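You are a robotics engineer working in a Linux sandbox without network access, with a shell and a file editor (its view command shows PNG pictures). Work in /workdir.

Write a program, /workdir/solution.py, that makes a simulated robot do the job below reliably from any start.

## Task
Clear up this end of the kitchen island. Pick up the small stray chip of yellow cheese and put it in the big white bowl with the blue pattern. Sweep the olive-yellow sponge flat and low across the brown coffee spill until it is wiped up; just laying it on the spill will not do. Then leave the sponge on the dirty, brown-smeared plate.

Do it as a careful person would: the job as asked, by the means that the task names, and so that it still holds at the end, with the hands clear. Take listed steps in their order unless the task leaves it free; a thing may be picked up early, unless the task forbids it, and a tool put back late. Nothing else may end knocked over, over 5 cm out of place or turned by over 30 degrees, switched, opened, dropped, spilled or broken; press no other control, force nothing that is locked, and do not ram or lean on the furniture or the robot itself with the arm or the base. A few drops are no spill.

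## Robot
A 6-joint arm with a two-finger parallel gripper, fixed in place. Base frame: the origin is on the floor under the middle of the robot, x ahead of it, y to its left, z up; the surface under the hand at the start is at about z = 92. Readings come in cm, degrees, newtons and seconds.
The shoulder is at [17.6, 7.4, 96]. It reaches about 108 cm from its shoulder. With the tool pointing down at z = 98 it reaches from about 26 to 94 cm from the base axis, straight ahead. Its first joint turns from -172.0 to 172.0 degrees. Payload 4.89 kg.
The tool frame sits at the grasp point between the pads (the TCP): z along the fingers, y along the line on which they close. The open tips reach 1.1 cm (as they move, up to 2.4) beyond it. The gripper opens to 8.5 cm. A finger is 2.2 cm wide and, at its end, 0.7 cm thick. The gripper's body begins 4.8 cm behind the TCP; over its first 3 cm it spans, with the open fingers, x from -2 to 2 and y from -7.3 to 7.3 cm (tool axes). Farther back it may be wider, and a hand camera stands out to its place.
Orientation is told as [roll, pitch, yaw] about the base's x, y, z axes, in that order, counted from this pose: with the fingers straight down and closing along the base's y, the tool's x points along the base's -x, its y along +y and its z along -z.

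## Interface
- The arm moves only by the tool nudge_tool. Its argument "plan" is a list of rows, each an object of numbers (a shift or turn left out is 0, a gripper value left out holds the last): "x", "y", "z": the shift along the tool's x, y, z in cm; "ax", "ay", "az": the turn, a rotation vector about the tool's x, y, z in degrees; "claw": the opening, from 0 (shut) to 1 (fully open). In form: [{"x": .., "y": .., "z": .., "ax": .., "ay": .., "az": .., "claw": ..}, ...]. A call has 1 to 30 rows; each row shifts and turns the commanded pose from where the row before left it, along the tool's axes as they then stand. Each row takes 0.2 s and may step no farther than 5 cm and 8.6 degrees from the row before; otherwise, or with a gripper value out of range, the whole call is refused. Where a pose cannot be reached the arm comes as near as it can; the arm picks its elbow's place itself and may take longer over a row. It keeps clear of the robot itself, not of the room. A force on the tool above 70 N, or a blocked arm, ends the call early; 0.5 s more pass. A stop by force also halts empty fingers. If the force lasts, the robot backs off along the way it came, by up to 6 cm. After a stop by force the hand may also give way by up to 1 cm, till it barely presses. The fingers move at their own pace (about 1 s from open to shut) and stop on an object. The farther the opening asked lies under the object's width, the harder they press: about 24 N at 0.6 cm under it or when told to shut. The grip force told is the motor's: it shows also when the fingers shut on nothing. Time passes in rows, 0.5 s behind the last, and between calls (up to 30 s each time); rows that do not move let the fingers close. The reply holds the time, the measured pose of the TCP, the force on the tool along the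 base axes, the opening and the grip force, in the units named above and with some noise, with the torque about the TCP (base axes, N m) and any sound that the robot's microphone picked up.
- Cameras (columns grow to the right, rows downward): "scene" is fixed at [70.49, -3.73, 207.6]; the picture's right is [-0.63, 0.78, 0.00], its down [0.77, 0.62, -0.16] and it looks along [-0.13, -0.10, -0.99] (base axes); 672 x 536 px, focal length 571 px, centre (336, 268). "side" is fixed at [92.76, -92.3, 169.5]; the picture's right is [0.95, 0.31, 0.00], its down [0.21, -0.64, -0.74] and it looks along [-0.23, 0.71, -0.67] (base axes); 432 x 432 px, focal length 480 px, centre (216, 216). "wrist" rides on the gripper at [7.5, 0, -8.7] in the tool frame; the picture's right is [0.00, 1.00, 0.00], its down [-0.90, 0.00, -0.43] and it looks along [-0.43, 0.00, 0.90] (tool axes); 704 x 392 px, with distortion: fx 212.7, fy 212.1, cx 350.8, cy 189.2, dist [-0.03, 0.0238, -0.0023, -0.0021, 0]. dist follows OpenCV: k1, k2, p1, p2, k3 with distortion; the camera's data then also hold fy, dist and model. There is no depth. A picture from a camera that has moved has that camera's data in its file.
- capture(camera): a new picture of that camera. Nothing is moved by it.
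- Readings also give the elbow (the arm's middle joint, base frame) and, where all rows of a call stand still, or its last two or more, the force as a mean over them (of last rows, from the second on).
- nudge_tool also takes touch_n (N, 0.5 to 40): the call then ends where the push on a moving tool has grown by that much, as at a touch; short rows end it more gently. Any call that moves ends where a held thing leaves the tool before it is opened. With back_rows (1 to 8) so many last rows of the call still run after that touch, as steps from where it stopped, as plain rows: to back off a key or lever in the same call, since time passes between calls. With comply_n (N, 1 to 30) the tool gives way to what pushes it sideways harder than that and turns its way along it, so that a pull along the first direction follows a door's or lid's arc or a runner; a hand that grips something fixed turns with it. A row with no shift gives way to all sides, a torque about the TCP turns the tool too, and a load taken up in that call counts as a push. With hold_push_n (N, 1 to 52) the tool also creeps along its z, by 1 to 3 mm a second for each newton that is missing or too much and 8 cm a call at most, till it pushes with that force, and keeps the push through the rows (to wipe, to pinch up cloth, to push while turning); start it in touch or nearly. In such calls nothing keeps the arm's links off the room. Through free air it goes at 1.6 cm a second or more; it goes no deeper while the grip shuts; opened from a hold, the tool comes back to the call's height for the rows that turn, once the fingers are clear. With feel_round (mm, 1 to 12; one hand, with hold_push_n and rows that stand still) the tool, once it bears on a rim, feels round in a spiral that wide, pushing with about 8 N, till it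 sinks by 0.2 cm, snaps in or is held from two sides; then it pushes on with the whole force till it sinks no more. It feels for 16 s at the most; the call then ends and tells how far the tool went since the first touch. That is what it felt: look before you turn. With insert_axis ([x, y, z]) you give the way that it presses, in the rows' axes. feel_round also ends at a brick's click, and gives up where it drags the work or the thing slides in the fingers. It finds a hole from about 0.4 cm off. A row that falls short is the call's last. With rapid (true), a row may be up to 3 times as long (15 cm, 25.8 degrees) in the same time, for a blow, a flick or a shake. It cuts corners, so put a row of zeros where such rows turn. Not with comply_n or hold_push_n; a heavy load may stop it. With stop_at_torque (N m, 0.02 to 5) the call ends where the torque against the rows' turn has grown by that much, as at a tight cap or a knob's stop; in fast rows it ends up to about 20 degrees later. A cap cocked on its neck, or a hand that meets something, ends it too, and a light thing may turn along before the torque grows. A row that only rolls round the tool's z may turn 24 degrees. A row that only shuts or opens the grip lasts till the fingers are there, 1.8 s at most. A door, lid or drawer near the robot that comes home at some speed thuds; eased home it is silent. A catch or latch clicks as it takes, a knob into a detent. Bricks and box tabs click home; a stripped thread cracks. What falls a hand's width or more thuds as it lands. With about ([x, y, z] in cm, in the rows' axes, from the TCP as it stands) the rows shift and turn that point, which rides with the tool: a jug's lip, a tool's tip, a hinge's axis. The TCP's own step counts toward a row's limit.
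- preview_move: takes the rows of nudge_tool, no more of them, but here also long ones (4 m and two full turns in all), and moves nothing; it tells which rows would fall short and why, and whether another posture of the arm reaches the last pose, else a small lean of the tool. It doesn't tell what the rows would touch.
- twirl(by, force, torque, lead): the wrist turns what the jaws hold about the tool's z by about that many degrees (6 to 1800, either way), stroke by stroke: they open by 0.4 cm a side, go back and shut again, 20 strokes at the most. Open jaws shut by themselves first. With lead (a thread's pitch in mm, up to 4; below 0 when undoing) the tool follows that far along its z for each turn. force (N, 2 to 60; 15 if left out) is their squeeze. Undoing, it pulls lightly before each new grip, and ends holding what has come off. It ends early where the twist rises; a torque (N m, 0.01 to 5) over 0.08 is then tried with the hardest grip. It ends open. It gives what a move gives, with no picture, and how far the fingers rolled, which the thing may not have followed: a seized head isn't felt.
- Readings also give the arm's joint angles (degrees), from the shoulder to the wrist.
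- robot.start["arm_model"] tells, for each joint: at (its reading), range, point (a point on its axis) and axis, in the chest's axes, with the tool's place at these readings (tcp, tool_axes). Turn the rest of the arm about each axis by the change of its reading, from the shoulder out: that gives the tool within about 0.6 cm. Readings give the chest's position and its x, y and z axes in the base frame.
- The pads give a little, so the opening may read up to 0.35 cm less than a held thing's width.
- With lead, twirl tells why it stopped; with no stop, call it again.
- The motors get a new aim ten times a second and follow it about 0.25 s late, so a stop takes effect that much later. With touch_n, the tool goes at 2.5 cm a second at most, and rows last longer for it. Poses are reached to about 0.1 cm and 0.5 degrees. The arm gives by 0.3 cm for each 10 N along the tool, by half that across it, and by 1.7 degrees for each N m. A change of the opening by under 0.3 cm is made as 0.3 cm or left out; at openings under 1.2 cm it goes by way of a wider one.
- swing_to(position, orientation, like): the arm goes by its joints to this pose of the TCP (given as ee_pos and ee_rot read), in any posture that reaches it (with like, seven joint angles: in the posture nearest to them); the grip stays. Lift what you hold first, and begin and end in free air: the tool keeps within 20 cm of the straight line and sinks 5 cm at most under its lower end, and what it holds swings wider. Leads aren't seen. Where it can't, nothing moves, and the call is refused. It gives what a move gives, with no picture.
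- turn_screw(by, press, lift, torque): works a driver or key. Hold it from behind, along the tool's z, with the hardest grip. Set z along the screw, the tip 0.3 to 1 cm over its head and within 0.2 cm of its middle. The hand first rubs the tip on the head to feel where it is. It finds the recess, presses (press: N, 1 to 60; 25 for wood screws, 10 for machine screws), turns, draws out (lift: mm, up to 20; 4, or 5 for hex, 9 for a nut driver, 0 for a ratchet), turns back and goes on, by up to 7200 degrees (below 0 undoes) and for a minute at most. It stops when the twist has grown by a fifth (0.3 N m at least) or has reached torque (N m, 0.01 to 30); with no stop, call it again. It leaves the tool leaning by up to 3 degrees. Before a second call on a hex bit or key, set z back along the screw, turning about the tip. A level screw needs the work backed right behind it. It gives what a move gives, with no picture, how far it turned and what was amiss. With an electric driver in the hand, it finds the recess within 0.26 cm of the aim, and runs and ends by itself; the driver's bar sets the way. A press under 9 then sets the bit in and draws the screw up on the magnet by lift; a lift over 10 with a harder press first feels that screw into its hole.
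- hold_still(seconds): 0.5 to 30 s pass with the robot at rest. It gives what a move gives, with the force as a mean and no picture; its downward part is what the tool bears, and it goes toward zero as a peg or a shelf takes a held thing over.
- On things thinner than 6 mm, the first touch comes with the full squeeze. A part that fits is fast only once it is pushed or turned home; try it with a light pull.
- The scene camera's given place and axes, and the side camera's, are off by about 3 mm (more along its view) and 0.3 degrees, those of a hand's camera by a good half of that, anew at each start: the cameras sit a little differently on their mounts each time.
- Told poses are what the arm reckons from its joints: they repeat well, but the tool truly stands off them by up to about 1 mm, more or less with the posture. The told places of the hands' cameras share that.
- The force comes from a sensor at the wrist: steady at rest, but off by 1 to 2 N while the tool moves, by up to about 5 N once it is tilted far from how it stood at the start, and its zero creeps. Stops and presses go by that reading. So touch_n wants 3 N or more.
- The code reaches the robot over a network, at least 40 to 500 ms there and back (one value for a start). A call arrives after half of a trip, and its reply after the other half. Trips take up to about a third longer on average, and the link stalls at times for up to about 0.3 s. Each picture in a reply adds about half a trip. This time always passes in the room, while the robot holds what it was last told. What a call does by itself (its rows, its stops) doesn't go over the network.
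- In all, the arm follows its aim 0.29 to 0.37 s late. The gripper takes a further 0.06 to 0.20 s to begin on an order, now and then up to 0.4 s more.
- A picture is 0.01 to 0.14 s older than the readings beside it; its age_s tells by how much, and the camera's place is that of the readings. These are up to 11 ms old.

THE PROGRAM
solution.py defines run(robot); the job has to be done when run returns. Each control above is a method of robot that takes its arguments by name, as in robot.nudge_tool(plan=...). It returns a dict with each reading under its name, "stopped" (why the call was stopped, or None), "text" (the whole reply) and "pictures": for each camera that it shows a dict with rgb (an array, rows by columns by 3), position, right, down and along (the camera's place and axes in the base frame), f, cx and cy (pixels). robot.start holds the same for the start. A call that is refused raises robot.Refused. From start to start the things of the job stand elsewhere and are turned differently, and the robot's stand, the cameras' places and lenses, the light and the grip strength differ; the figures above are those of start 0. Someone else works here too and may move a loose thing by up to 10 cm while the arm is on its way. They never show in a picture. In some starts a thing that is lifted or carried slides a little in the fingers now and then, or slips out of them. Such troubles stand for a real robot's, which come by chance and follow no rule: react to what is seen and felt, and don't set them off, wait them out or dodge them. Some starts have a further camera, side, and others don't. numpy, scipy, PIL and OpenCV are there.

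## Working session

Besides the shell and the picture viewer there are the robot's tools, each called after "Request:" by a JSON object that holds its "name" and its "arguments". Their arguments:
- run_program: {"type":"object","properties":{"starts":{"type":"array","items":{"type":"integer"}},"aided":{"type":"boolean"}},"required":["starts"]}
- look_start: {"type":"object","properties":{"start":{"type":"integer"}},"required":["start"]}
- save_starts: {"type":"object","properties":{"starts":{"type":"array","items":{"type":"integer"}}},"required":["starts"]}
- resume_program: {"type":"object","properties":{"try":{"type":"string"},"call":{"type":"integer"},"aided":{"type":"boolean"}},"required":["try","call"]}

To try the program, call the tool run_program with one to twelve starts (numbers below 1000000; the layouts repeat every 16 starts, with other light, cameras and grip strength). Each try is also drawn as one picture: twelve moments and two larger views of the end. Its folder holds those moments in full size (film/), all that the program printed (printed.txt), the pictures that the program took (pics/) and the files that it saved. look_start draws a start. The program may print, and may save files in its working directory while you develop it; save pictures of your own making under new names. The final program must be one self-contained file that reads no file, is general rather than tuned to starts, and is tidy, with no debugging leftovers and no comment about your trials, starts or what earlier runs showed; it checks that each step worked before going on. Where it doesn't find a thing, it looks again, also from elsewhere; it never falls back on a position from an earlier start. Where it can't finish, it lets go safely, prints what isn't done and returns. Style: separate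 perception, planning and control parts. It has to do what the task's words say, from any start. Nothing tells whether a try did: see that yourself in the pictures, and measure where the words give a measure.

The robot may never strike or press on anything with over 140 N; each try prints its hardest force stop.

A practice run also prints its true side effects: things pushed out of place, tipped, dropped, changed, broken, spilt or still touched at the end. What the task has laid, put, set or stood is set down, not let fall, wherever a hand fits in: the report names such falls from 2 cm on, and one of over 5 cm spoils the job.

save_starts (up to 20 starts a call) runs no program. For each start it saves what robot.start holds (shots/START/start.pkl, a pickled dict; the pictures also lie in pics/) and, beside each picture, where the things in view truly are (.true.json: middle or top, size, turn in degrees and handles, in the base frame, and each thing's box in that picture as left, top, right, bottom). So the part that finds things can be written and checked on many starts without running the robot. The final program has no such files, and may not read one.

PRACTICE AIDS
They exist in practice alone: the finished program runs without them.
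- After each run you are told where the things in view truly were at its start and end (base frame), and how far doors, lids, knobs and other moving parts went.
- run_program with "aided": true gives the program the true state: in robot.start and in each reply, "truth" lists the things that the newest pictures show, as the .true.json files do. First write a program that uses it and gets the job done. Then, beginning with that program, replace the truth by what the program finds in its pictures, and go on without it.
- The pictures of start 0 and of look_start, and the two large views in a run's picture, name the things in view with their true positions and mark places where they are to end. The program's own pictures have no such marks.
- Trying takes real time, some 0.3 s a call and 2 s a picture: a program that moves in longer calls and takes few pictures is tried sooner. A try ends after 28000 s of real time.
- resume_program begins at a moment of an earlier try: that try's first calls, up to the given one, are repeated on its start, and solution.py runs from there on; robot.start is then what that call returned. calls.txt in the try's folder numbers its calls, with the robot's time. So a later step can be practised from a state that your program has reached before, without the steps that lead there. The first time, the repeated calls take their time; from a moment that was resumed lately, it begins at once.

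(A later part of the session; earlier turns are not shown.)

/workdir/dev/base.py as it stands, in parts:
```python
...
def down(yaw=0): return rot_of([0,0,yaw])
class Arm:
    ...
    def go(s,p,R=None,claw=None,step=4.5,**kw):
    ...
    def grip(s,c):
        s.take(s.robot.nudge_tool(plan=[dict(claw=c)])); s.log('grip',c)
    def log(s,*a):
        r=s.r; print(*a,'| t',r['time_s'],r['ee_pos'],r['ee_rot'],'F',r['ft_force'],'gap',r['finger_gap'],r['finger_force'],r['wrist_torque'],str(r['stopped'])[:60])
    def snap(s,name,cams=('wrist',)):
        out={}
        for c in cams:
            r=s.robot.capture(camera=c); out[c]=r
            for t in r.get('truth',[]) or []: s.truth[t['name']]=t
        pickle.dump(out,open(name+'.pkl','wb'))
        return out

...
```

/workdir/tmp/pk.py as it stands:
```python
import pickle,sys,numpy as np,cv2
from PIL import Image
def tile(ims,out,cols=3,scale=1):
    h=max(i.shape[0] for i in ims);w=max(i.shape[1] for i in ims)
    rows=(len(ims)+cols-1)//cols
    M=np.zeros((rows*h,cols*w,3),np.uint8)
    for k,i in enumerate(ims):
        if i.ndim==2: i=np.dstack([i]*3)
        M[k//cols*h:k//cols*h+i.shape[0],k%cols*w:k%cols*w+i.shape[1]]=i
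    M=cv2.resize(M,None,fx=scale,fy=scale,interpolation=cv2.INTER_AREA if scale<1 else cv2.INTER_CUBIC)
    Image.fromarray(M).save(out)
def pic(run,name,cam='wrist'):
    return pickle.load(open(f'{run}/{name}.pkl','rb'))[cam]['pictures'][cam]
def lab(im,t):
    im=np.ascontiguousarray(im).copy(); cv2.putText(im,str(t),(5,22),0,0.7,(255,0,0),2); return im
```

```bash
cd /workdir; grep -E "RIM|sponge', 'c" runs/006_start10/printed.txt | cut -c1-200 | head -30; python3 -c "
import sys; sys.path.insert(0,'tmp')
from pk import *
r='runs/006_start10'
tile([lab(pic(r,n)['rgb'],n) for n in 'l0 l1 l2 l3 l4 l5 l6 tilt30 tilt50'.split()],'tmp/a.png',3,0.8)
tile([lab(pic(r,n,'side')['rgb'][90:330,0:240],n) for n in 'tilt30 tilt40 tilt50 l6'.split()],'tmp/b.png',2,2.5)
"
```

```text
{'name': 'sponge', 'centre': [58.4, -18.8, 93.5], 'corners': [[55.5, -23.0, 93.4], [61.2, -23.0, 94.1], [61.2, -14.6, 93.8], [55.5, -14.6, 93.0]], 'top_z': 95.2}
{'name': 'sponge', 'centre': [58.4, -14.8, 93.5], 'corners': [[55.5, -19.0, 93.4], [61.3, -19.0, 94.1], [61.2, -10.6, 93.8], [55.5, -10.6, 93.0]], 'top_z': 95.2}
{'name': 'sponge', 'centre': [58.5, -12.8, 93.5], 'corners': [[55.6, -17.0, 93.4], [61.3, -17.0, 94.1], [61.3, -8.6, 93.8], [55.6, -8.6, 93.0]], 'top_z': 95.2}
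{'name': 'sponge', 'centre': [58.4, -14.8, 93.5], 'corners': [[55.5, -19.0, 93.4], [61.3, -19.1, 94.2], [61.2, -10.6, 93.8], [55.5, -10.6, 93.0]], 'top_z': 95.2}
{'name': 'sponge', 'centre': [58.4, -16.8, 93.5], 'corners': [[55.5, -21.0, 93.4], [61.3, -21.0, 94.1], [61.2, -12.6, 93.8], [55.5, -12.6, 93.0]], 'top_z': 95.2}
RIM 30 -2 z [ 83.93 -38.66  93.93] [0.5, 0.2, 0.9] [-0.01, 0.04, -0.05] [-36.8, 42.0, 0.0, 72.3, 143.7, 84.7, 160.8]
RIM 30 0 z [ 82.15 -37.74  93.93] [0.9, 0.0, 0.8] [0.01, 0.06, -0.04] [-37.1, 39.4, 0.0, 76.9, 145.7, 84.6, 160.6]
RIM 30 2 z [ 80.39 -36.9   94.53] [0.0, 0.4, 0.8] [0.01, 0.08, -0.04] [-37.4, 36.6, 0.0, 80.7, 146.6, 84.5, 160.3]
RIM 30 4 z [ 78.62 -35.99  95.12] [0.9, -0.8, -0.2] [0.08, 0.07, -0.05] [-37.7, 33.8, 0.0, 84.5, 147.4, 84.2, 160.1]
RIM 30 6 z [ 76.79 -35.11  97.06] [0.7, -0.7, 0.7] [0.04, 0.07, -0.07] [-38.1, 30.1, 0.0, 87.5, 146.8, 84.1, 159.8]
RIM 40 -2 z [ 83.86 -38.54  94.05] [0.5, -0.3, 1.1] [0.05, 0.03, -0.02] [-37.4, 40.9, 0.0, 80.6, 160.8, 82.7, 161.6]
RIM 40 0 z [ 82.13 -37.68  95.73] [1.8, -0.7, 0.4] [0.05, 0.12, -0.07] [-37.7, 37.4, 0.0, 83.9, 160.3, 82.6, 161.3]
RIM 40 2 z [ 80.23 -36.74  95.54] [0.4, 0.1, 0.1] [0.03, 0.05, -0.05] [-38.1, 35.1, 0.0, 88.4, 162.7, 82.3, 161.1]
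RIM 40 4 z [ 78.51 -35.94  96.91] [0.2, 0.4, 0.6] [-0.03, 0.07, -0.08] [-38.5, 31.9, 0.0, 91.5, 162.4, 82.0, 160.8]
RIM 40 6 z [ 76.7  -34.98  98.38] [1.1, -1.4, 0.4] [0.03, -0.01, -0.1] [-38.8, 28.4, 0.0, 94.6, 162.0, 81.8, 160.6]
RIM 50 -2 z [ 83.9  -38.58  96.64] [1.2, -0.8, 0.6] [0.09, 0.11, -0.04] [-37.9, 40.0, 0.0, 85.4, 174.2, 81.2, 162.5]
RIM 50 0 z [ 82.03 -37.7   98.43] [-0.1, 0.3, 0.0] [-0.01, -0.01, -0.08] [-38.3, 36.3, 0.0, 89.0, 174.5, 80.9, 162.2]
RIM 50 2 z [ 80.31 -36.82  97.27] [0.2, -0.7, 0.5] [0.1, 0.01, -0.05] [-38.7, 35.1, 0.0, 93.3, 177.5, 80.5, 162.1]
RIM 50 4 z [ 78.52 -35.95  98.29] [1.3, -1.4, 0.3] [0.06, 0.0, -0.11] [-39.1, 32.1, 0.0, 96.7, 177.8, 80.3, 161.8]
RIM 50 6 z [ 76.64 -35.13  99.34] [0.2, -0.8, 0.3] [0.02, -0.02, -0.07] [-39.6, 28.9, 0.0, 100.1, 178.0, 79.9, 161.4]
{'hard cheese': {'name': 'hard cheese', 'centre': [52.7, -50.7, 93.0], 'size': [2.6, 2.4, 2.0], 'yaw': -179.0, 'tilt': 0, 'foot_top_z': [92.0, 94.0]}, 'patterned bowl': {'name': 'patterned bowl', 'cen
```

View /workdir/tmp/a.png

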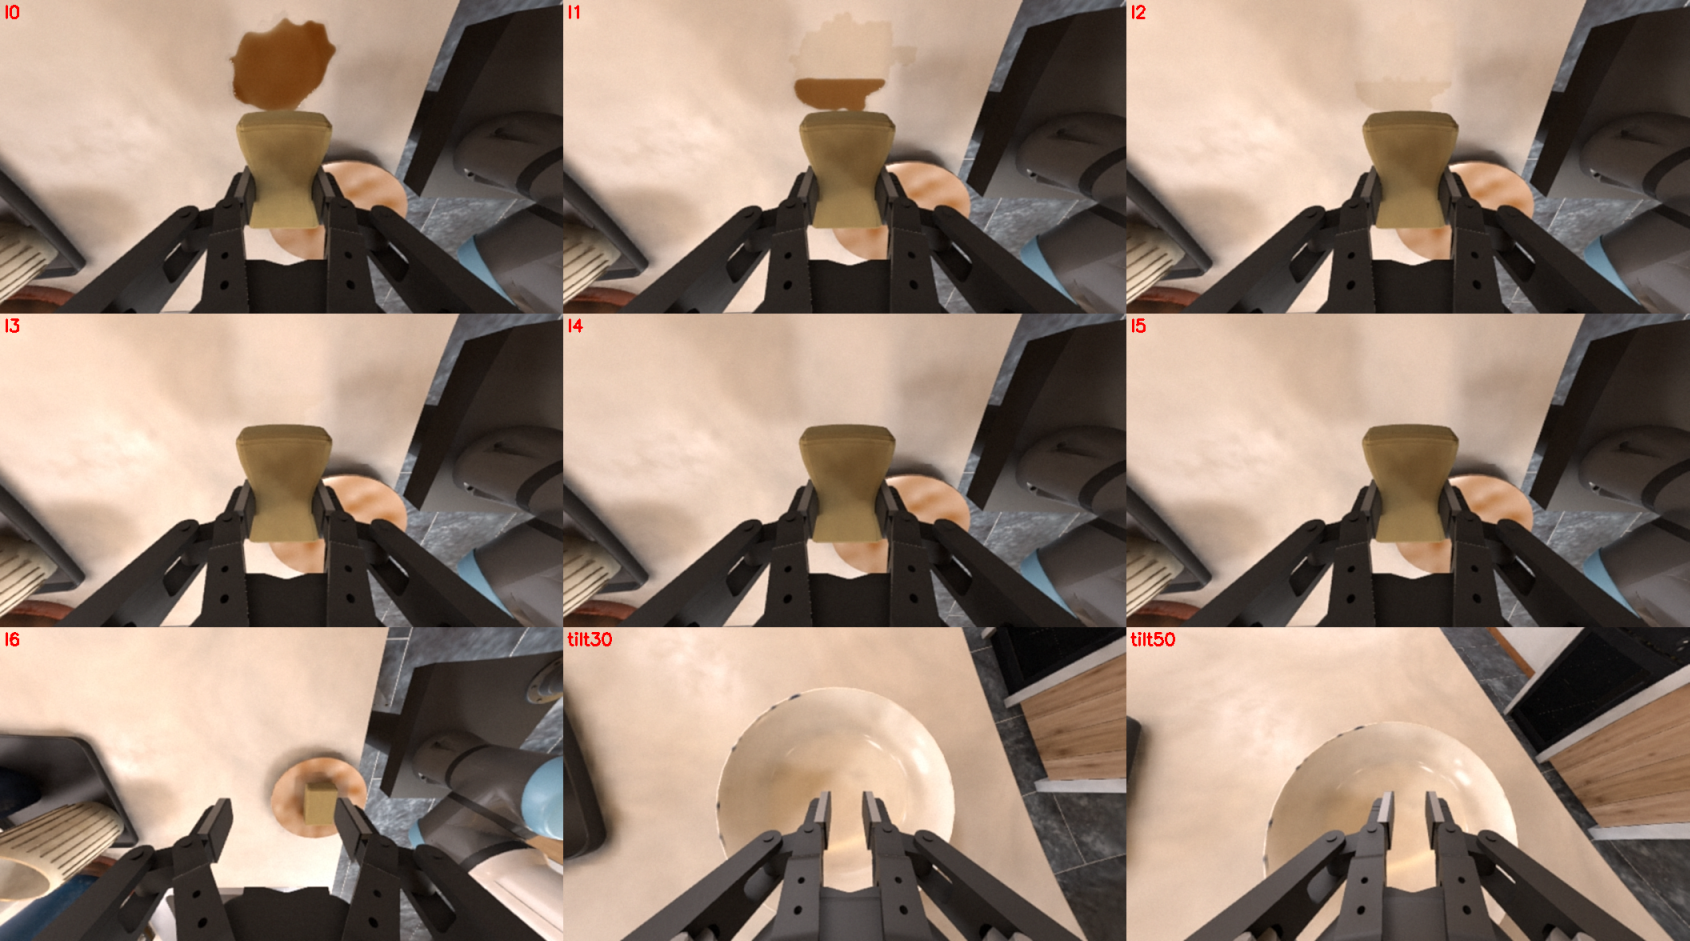

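View /workdir/tmp/b.png

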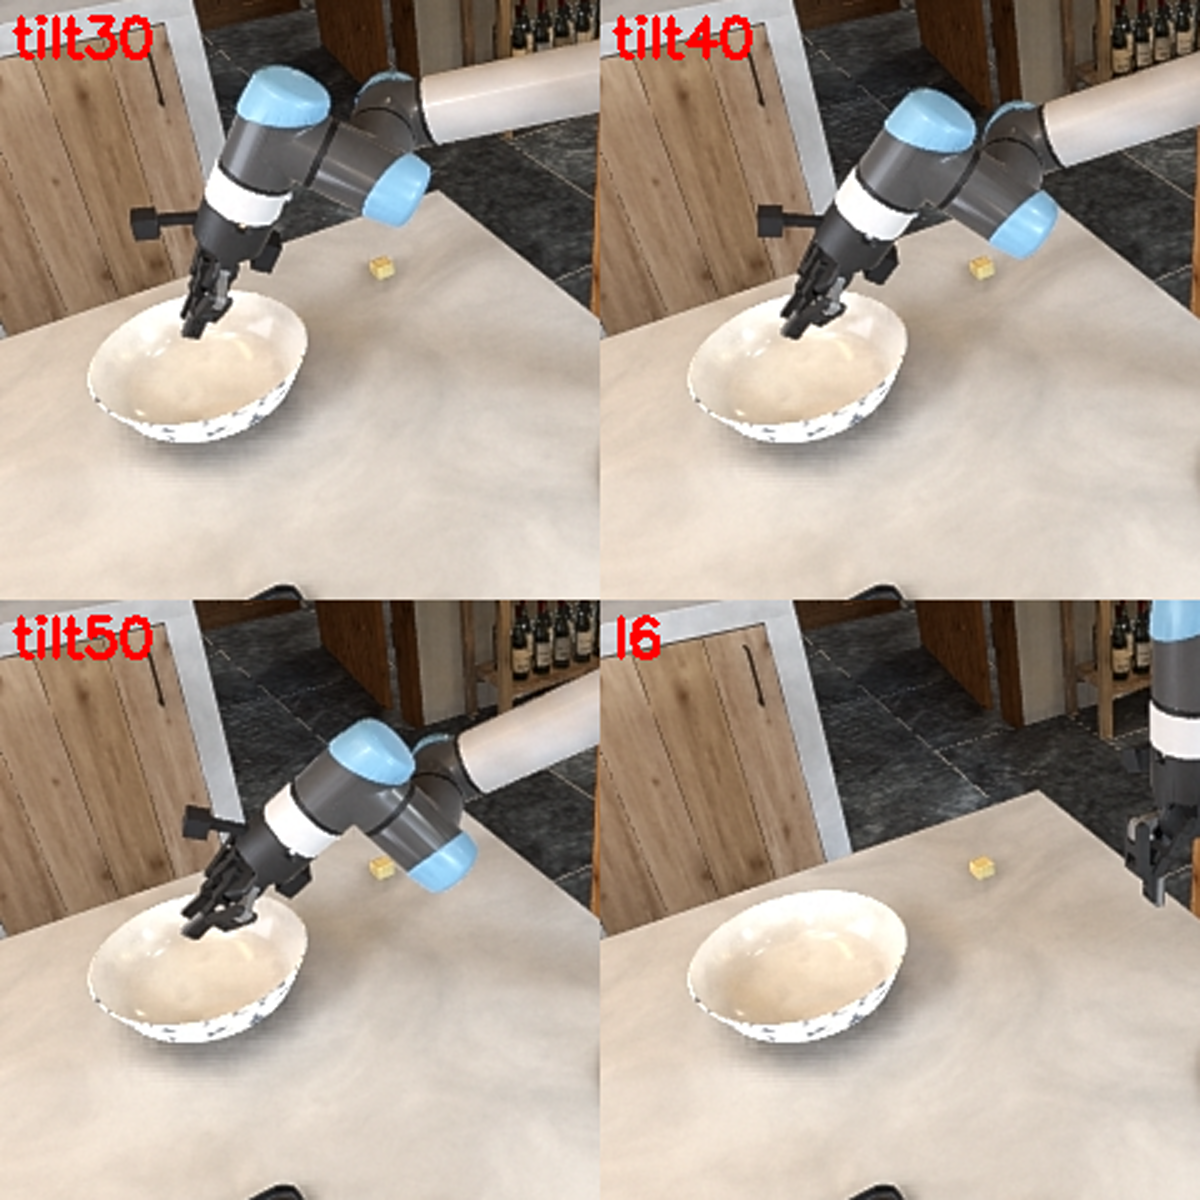

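```bash
cd /workdir; cat > tmp/data.py <<'E'
import pickle,json,numpy as np,cv2
def load(i):
    s=pickle.load(open(f'/workdir/shots/{i}/start.pkl','rb')); T={}
    for c in s['pictures']:
        for t in json.load(open(f'/workdir/shots/{i}/pics/000_{c}.true.json'))['things']: T[t['name']]=t
    sp=T['sponge']; c=np.array(sp['corners']); e=c[1]-c[0]; ang=np.arctan2(e[1],e[0]); sp['yaw']=np.degrees(ang)+90
    R=np.array([[np.cos(ang),-np.sin(ang)],[np.sin(ang),np.cos(ang)]])
    T['spill']={'centre':[*(np.array(sp['centre'][:2])+R@[-15.2,-15]),92]}
    return s,T
def proj(p,P):
    d=np.asarray(P,float)-p['position']; z=d@p['along']; x=d@p['right']/z; y=d@p['down']/z
    if 'dist' in p:
        k1,k2,p1,p2,k3=p['dist']; r=x*x+y*y; g=1+k1*r+k2*r*r
        x,y=x*g+2*p1*x*y+p2*(r+2*x*x),y*g+p1*(r+2*y*y)+2*p2*x*y
    return np.stack([p['cx']+p['f']*x,p['cy']+p.get('fy',p['f'])*y],-1)
E
cat > tmp/col.py <<'E'
import sys; sys.path.insert(0,'tmp')
from data import *; from pk import *
crops=[];F={}
for i in range(60):
    s,T=load(i)
    for c in ('scene','side','wrist'):
        p=s['pictures'][c]; im=p['rgb']; H,W=im.shape[:2]
        def samp(P):
            uv=np.round(proj(p,P)-0.5).astype(int); ok=(uv[:,0]>=0)&(uv[:,0]<W)&(uv[:,1]>=0)&(uv[:,1]<(H if c!='wrist' else 215))
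            if ok.mean()<0.9: return None
            return im[uv[ok,1],uv[ok,0]].astype(float)
        a=np.linspace(0,6.28,40); ring=np.c_[np.cos(a),np.sin(a),0*a]
        for n,z,r,R in (('hard cheese',94,0.6,6),('sponge',95.2,1.8,9),('spill',92,2,7.5),('supper plate',93,5,14),('patterned bowl',93,3,18)):
            C=np.array(T[n]['centre'],float); C[2]=z; o=samp(C+ring*r); C[2]=92; b=samp(C+ring*R)
            if o is None or b is None: continue
            o=np.median(o,0);b=np.median(b,0); L=np.log((o+4)/(b+4))
            F.setdefault(n,[]).append([L[1],L[0]-L[1],L[1]-L[2]])
            if n=='spill': F.setdefault('counter',[]).append([b[1],np.log(b[0]/b[1]),np.log(b[1]/b[2])])
        if c!='wrist' and i<40:
            uv=proj(p,T['hard cheese']['centre']).astype(int); pad=cv2.copyMakeBorder(im,20,20,20,20,0)
            crops.append(lab(cv2.resize(pad[uv[1]:uv[1]+40,uv[0]:uv[0]+40],None,fx=4,fy=4,interpolation=cv2.INTER_CUBIC),i))
np.set_printoptions(precision=2,suppress=True)
for n,v in F.items(): print(n,len(v),'\n',np.percentile(v,[0,5,50,95,100],axis=0).T)
tile(crops,'tmp/a.png',10)
E
python3 tmp/col.py
```

```text
hard cheese 133 
 [[-0.04 -0.    0.04  0.08  0.11]
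 [ 0.01  0.05  0.09  0.11  0.12]
 [ 0.21  0.3   0.38  0.43  0.45]]
sponge 124 
 [[-0.37 -0.31 -0.23 -0.19 -0.18]
 [ 0.06  0.07  0.09  0.11  0.13]
 [ 0.32  0.33  0.36  0.38  0.41]]
spill 153 
 [[-1.27 -1.21 -1.11 -1.04 -0.99]
 [ 0.42  0.44  0.49  0.54  0.57]
 [ 0.6   0.85  0.98  1.13  1.26]]
counter 153 
 [[146.5  169.7  200.   225.6  250.  ]
 [ -0.07   0.     0.05   0.11   0.16]
 [ -0.03   0.01   0.07   0.13   0.17]]
supper plate 135 
 [[-0.33 -0.31 -0.25 -0.16 -0.02]
 [ 0.02  0.11  0.15  0.18  0.19]
 [ 0.01  0.09  0.15  0.18  0.19]]
patterned bowl 88 
 [[-0.09 -0.03  0.04  0.11  0.13]
 [-0.04  0.    0.03  0.06  0.07]
 [-0.04  0.04  0.07  0.1   0.13]]
```

View /workdir/tmp/a.png

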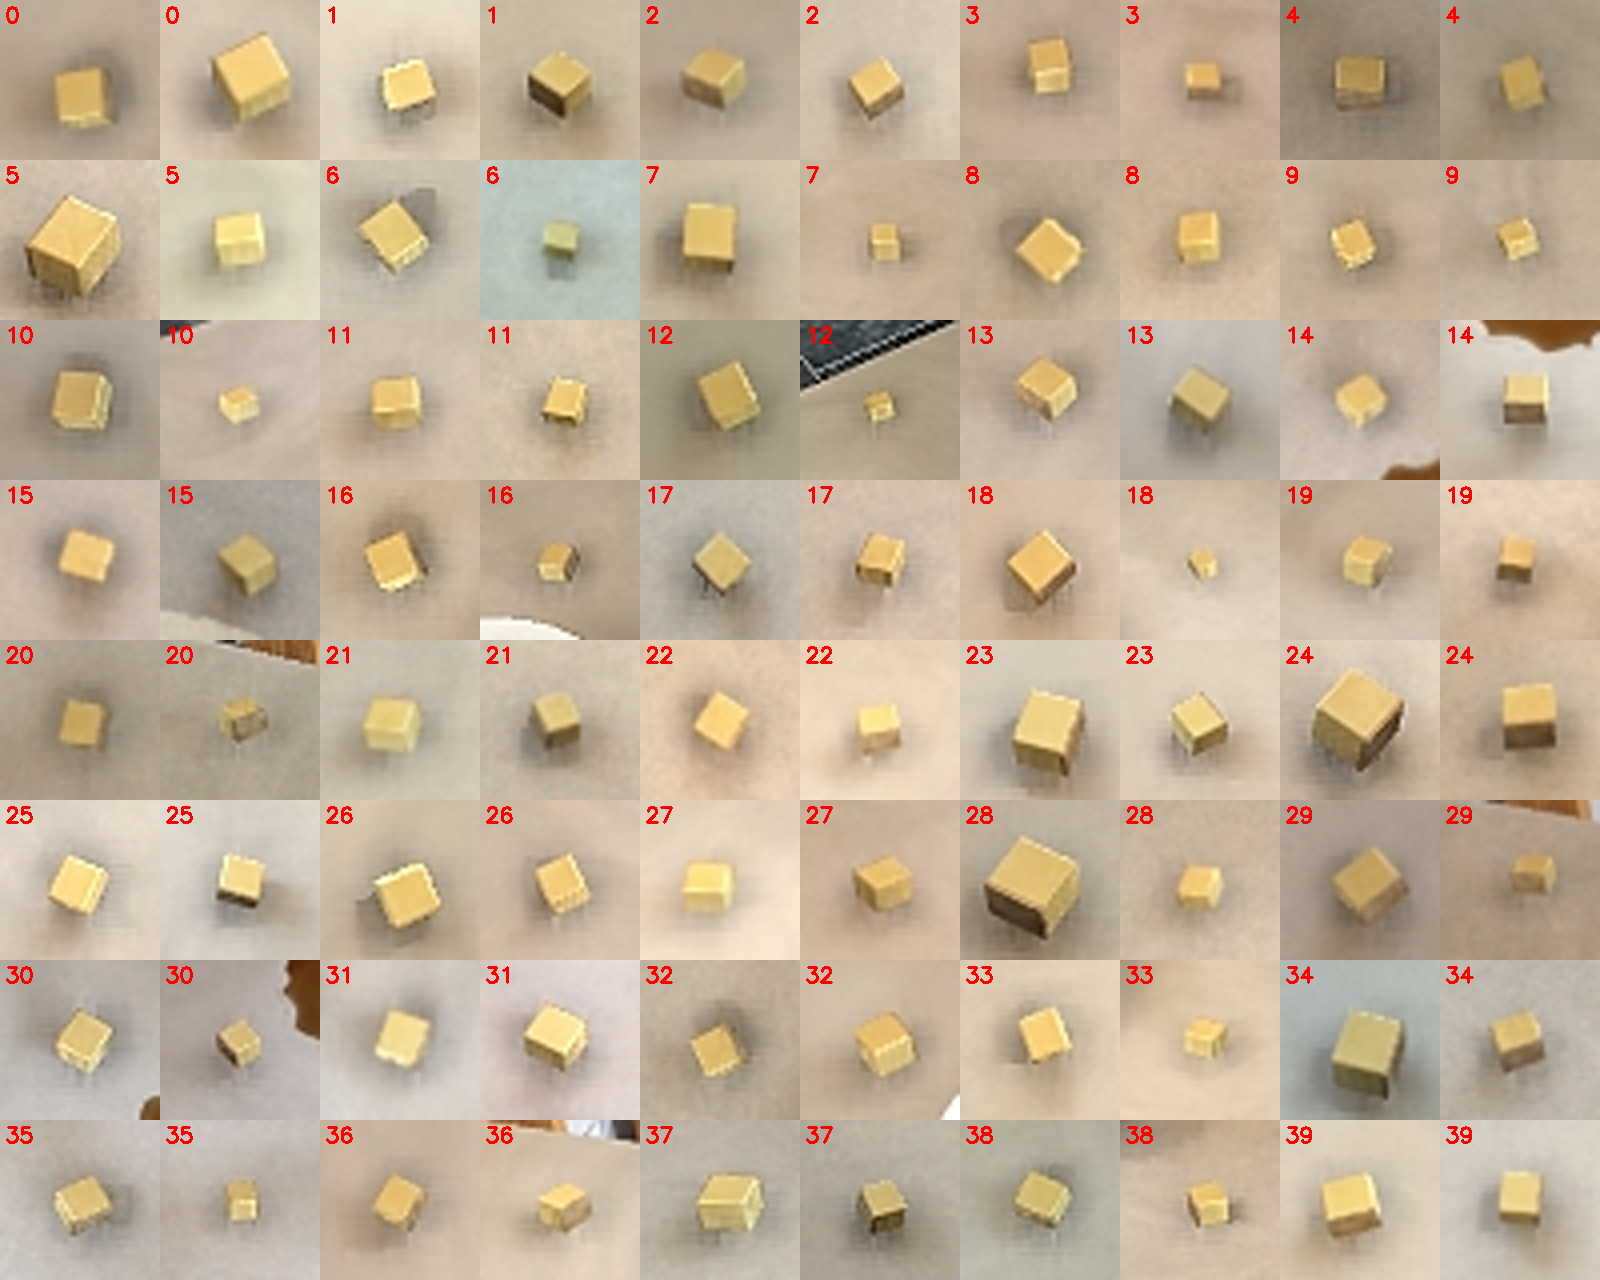

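```bash
cd /workdir; cat dev/base.py > solution.py; cat >> solution.py <<'E'
def run(robot):
    a=Arm(robot); T=a.truth; a.log=lambda *x:None
    b=np.array(T['patterned bowl']['centre'])
    a.grip(2.4/8.5)
    u=b[:2]-[6,0]; u/=np.linalg.norm(u); az=np.degrees(np.arctan2(u[1],u[0]))
    a.go([70,-32,115],down(az)); a.go([70,-32,115],down(az-90)); a.go([70,-32,115],down(az-170))
    out=[]
    for th in (25,32,38,44,50):
        R=Ro.from_rotvec(np.radians(th)*np.array([u[1],-u[0],0])).as_matrix()@down(az-180)
        for d in (-2,-0.5,1,2,3,4,5.5,7):
            xy=b[:2]-u*d
            tip=lambda z: np.array([*xy,z])-R[:,2]*1.7
            z0=min(102,96.5+max(d,0)*0.45+(th-25)*0.12)
            a.go(tip(z0),R); a.go(tip(93),R,step=0.3,touch_n=2.5)
            out.append((th,d,a.mp.copy(),a.mR.copy()))
            print('RIM',th,d,'z',(a.mp+R[:,2]*1.7),a.r['ft_force'],a.r['wrist_torque'],a.r['joint angles'][-1])
            a.go(tip(z0+1),R)
        a.go(tip(106),R); a.go(np.array([*(b[:2]+2*u),106])-R[:,2]*1.7,R); a.snap('tilt%d'%th,('side',))
    pickle.dump((b,out),open('rim.pkl','wb'))
E
```

```text
(no output)
```

Request:
{"name": "run_program", "arguments": {"starts": [13], "aided": true}}

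```text
start 13: the program ran to its end; ended at 244 s after 139 calls; force stops 0; side effects: none; picture: runs/007_start13/film.png
truly, at the start (base frame, cm): hard cheese middle [43.0, -57.9, 93.0], turned -83.0 degrees; patterned bowl middle [83.7, -38.4, 96.3], turned 130.0 degrees; sponge middle [65.0, -5.0, 93.6]; supper plate middle [44.7, 11.7, 93.0], turned -23.0 degrees
truly, at the end (base frame, cm): hard cheese middle [43.0, -57.9, 93.0], turned -83.0 degrees; patterned bowl middle [83.5, -38.4, 96.3], turned 129.0 degrees; sponge middle [65.0, -5.0, 93.6]; supper plate middle [44.7, 11.7, 93.0], turned -23.0 degrees; speckled mug middle [101.5, -5.4, 98.9], turned -125.0 degrees; black tray middle [97.0, 0.0, 92.8], turned 180.0 degrees
[0.06, 0.12, 0.02] 169.7
RIM 32 -2 z [ 85.52 -39.32  93.8 ] [0.0, 0.0, 0.7] [0.02, 0.03, 0.0] 171.2
RIM 32 -0.5 z [ 84.23 -38.66  93.81] [-0.1, -0.6, 1.1] [0.08, 0.03, 0.03] 171.1
RIM 32 1 z [ 82.81 -37.94  94.45] [0.0, -0.5, 0.3] [0.09, 0.02, 0.03] 170.9
RIM 32 2 z [ 81.98 -37.55  94.97] [-0.1, 0.0, 1.4] [0.04, 0.09, -0.01] 170.7
RIM 32 3 z [ 80.97 -37.07  94.3 ] [-0.4, 0.3, 0.8] [0.0, 0.03, -0.02] 170.6
RIM 32 4 z [ 80.2  -36.67  94.34] [-0.2, -0.8, 0.5] [0.07, 0.0, 0.02] 170.5
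RIM 32 5.5 z [ 78.75 -35.95  95.83] [-0.2, -1.0, 0.8] [0.08, -0.01, 0.0] 170.3
RIM 32 7 z [ 77.41 -35.24  97.56] [0.0, -0.4, 0.5] [0.07, 0.01, 0.03] 170.0
RIM 38 -2 z [ 85.47 -39.3   93.87] [-0.5, -1.1, 1.7] [0.14, 0.0, 0.09] 171.6
RIM 38 -0.5 z [ 84.12 -38.62  94.4 ] [-0.3, -0.8, 0.1] [0.08, 0.01, 0.02] 171.4
RIM 38 1 z [ 82.8  -37.96  96.08] [-0.8, -0.2, 0.8] [0.04, -0.01, 0.03] 171.2
RIM 38 2 z [ 81.93 -37.45  95.61] [-0.8, -0.3, 1.4] [0.1, 0.01, 0.04] 171.1
RIM 38 3 z [ 80.97 -37.11  94.81] [-0.5, 0.0, 1.2] [0.08, 0.07, -0.01] 170.9
RIM 38 4 z [ 80.22 -36.72  95.33] [0.9, -2.6, 0.8] [0.18, 0.03, -0.07] 171.0
RIM 38 5.5 z [ 78.85 -35.92  96.69] [0.1, 0.0, 0.4] [-0.02, -0.03, 0.0] 170.6
RIM 38 7 z [ 77.38 -35.31  98.27] [0.4, -0.9, 0.8] [0.08, 0.05, 0.06] 170.3
RIM 44 -2 z [ 85.47 -39.29  94.31] [0.5, -1.6, 0.8] [0.13, 0.05, 0.05] 172.0
RIM 44 -0.5 z [ 84.21 -38.56  96.06] [-0.6, -0.9, 0.6] [0.12, 0.0, 0.06] 171.9
RIM 44 1 z [ 82.78 -37.97  97.08] [-1.6, 0.2, 1.3] [0.06, -0.03, 0.02] 171.6
RIM 44 2 z [ 81.87 -37.48  96.29] [-1.5, -0.5, 1.1] [0.14, -0.03, 0.09] 171.5
RIM 44 3 z [ 81.   -37.08  95.71] [-0.4, -1.4, 0.6] [0.15, -0.02, 0.06] 171.5
RIM 44 4 z [ 80.12 -36.63  96.38] [-0.9, -0.8, 0.9] [0.11, -0.02, 0.04] 171.3
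RIM 44 5.5 z [ 78.78 -36.    97.4 ] [0.2, -0.7, 1.0] [0.1, -0.01, 0.08] 170.9
RIM 44 7 z [ 77.44 -35.28  98.7 ] [0.8, -0.9, 1.4] [0.1, 0.02, 0.14] 170.7
RIM 50 -2 z [ 85.46 -39.22  96.37] [0.0, -1.4, 0.8] [0.15, 0.04, 0.1] 172.6
RIM 50 -0.5 z [ 84.12 -38.72  97.68] [-0.3, -1.2, 1.2] [0.13, 0.03, 0.07] 172.3
RIM 50 1 z [ 82.78 -37.88  98.05] [-1.2, -0.4, 0.6] [0.08, -0.02, 0.05] 172.2
RIM 50 2 z [ 81.89 -37.49  96.93] [-1.1, -0.7, 1.5] [0.15, 0.06, 0.1] 172.1
RIM 50 3 z [ 81.07 -37.14  96.68] [-0.8, -0.5, 1.1] [0.09, 0.02, 0.04] 172.0
RIM 50 4 z [ 80.15 -36.67  97.23] [-1.2, -0.7, 0.4] [0.06, -0.05, 0.09] 171.9
RIM 50 5.5 z [ 78.77 -35.93  98.18] [0.0, -1.0, 1.4] [0.12, 0.02, 0.04] 171.7
RIM 50 7 z [ 77.35 -35.25  99.18] [-0.3, -1.0, 1.4] [0.07, -0.01, 0.14] 171.4
```

```bash
cd /workdir; cat > tmp/fit.py <<'E'
import pickle,numpy as np
from scipy.optimize import least_squares, differential_evolution
from scipy.spatial.transform import Rotation as Ro
np.set_printoptions(precision=2,suppress=True,linewidth=200)
b,out=pickle.load(open('runs/007_start13/rim.pkl','rb'))
D=[(th,d,p-[b[0],b[1],0],R) for th,d,p,R in out]
DOWN=np.diag([-1.,1,-1]); b=np.array([82.1,-37.7]); u=b-[6,0]; u/=np.linalg.norm(u); az=np.degrees(np.arctan2(u[1],u[0]))
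for th,zs in ((30,(93.93,93.93,94.53,95.12,97.06)),(40,(94.05,95.73,95.54,96.91,98.38)),(50,(96.64,98.43,97.27,98.29,99.34))):
    R=Ro.from_rotvec(np.radians(th)*np.array([u[1],-u[0],0])).as_matrix()@Ro.from_euler('z',az-170,degrees=True).as_matrix()@DOWN
    for d,z in zip((-2,0,2,4,6),zs): D.append((th+.1,d,np.array([*(-u*d),z])-R[:,2]*1.7,R))
def line(a,b): 
    a=np.array(a,float);b=np.array(b,float); n=int(np.linalg.norm(b-a)/0.1)+2
    return np.linspace(a,b,n)
def pts(v):
    bx,bz,by,kx,ky,sx,rr=v; L=[]
    for s in (1,-1):
        L+=[line((-1.1,2.0*s,2.4),(-1.1,2.0*s,-1.3)),line((-sx,2.6*s,-1.5),(-sx,2.0*s,-8)),line((-kx,4.3*s,-2.3),(-kx,ky*s,-6.6)),line((-kx,ky*s,-6.6),(-kx,3.5*s,-9)),
            line((-3,by*s,bz),(-bx,by*s,bz)),line((-bx,by*s,bz),(-bx,by*s,-13.5))]
    L.append(line((-3.75,0,-9),(-3.75,0,-24)))
    return np.vstack(L)
def clear(v,P,p,R):
    W=P@R.T+p; r=np.hypot(W[:,0],W[:,1]); rr=v[-1]
    h=np.interp(r,[4.6,9.1,10.1,rr,12,12.05],[92.6,96.3,98.4,100.7,100.7,92])
    return (W[:,2]-h).min()
def res(v):
    P=pts(v); return np.array([clear(v,P,p,R) for _,_,p,R in D])
r=differential_evolution(lambda v:np.abs(res(v)).mean(),[(4,7.5),(-11,-7),(0.5,2.5),(0.4,2),(5,7.3),(1.2,2.4),(10.5,11.9)],maxiter=40,popsize=12,seed=1)
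print(r.x,r.fun); print(res(r.x)[:40].reshape(5,8)); print(res(r.x)[40:].reshape(3,5))
E
time python3 tmp/fit.py
```

```text
[ 5.34 -8.39  1.27  1.13  6.55  1.37 11.32] 0.057068425960148064
[[ 0.05  0.04  0.02  0.03 -0.   -0.13 -0.13  0.1 ]
 [ 0.02  0.03  0.1   0.01 -0.06  0.08 -0.06  0.02]
 [ 0.04  0.06  0.04  0.01 -0.03 -0.06 -0.03  0.1 ]
 [-0.17 -0.03 -0.01  0.12  0.01 -0.01 -0.07  0.08]
 [-0.07 -0.06  0.14  0.14  0.05 -0.02 -0.07  0.  ]]
[[ 0.01  0.01 -0.17 -0.09 -0.1 ]
 [-0.01 -0.   -0.34  0.    0.01]
 [-0.    0.08  0.03 -0.   -0.01]]
real	0m5.062s
user	0m5.225s
sys	0m0.076s
```

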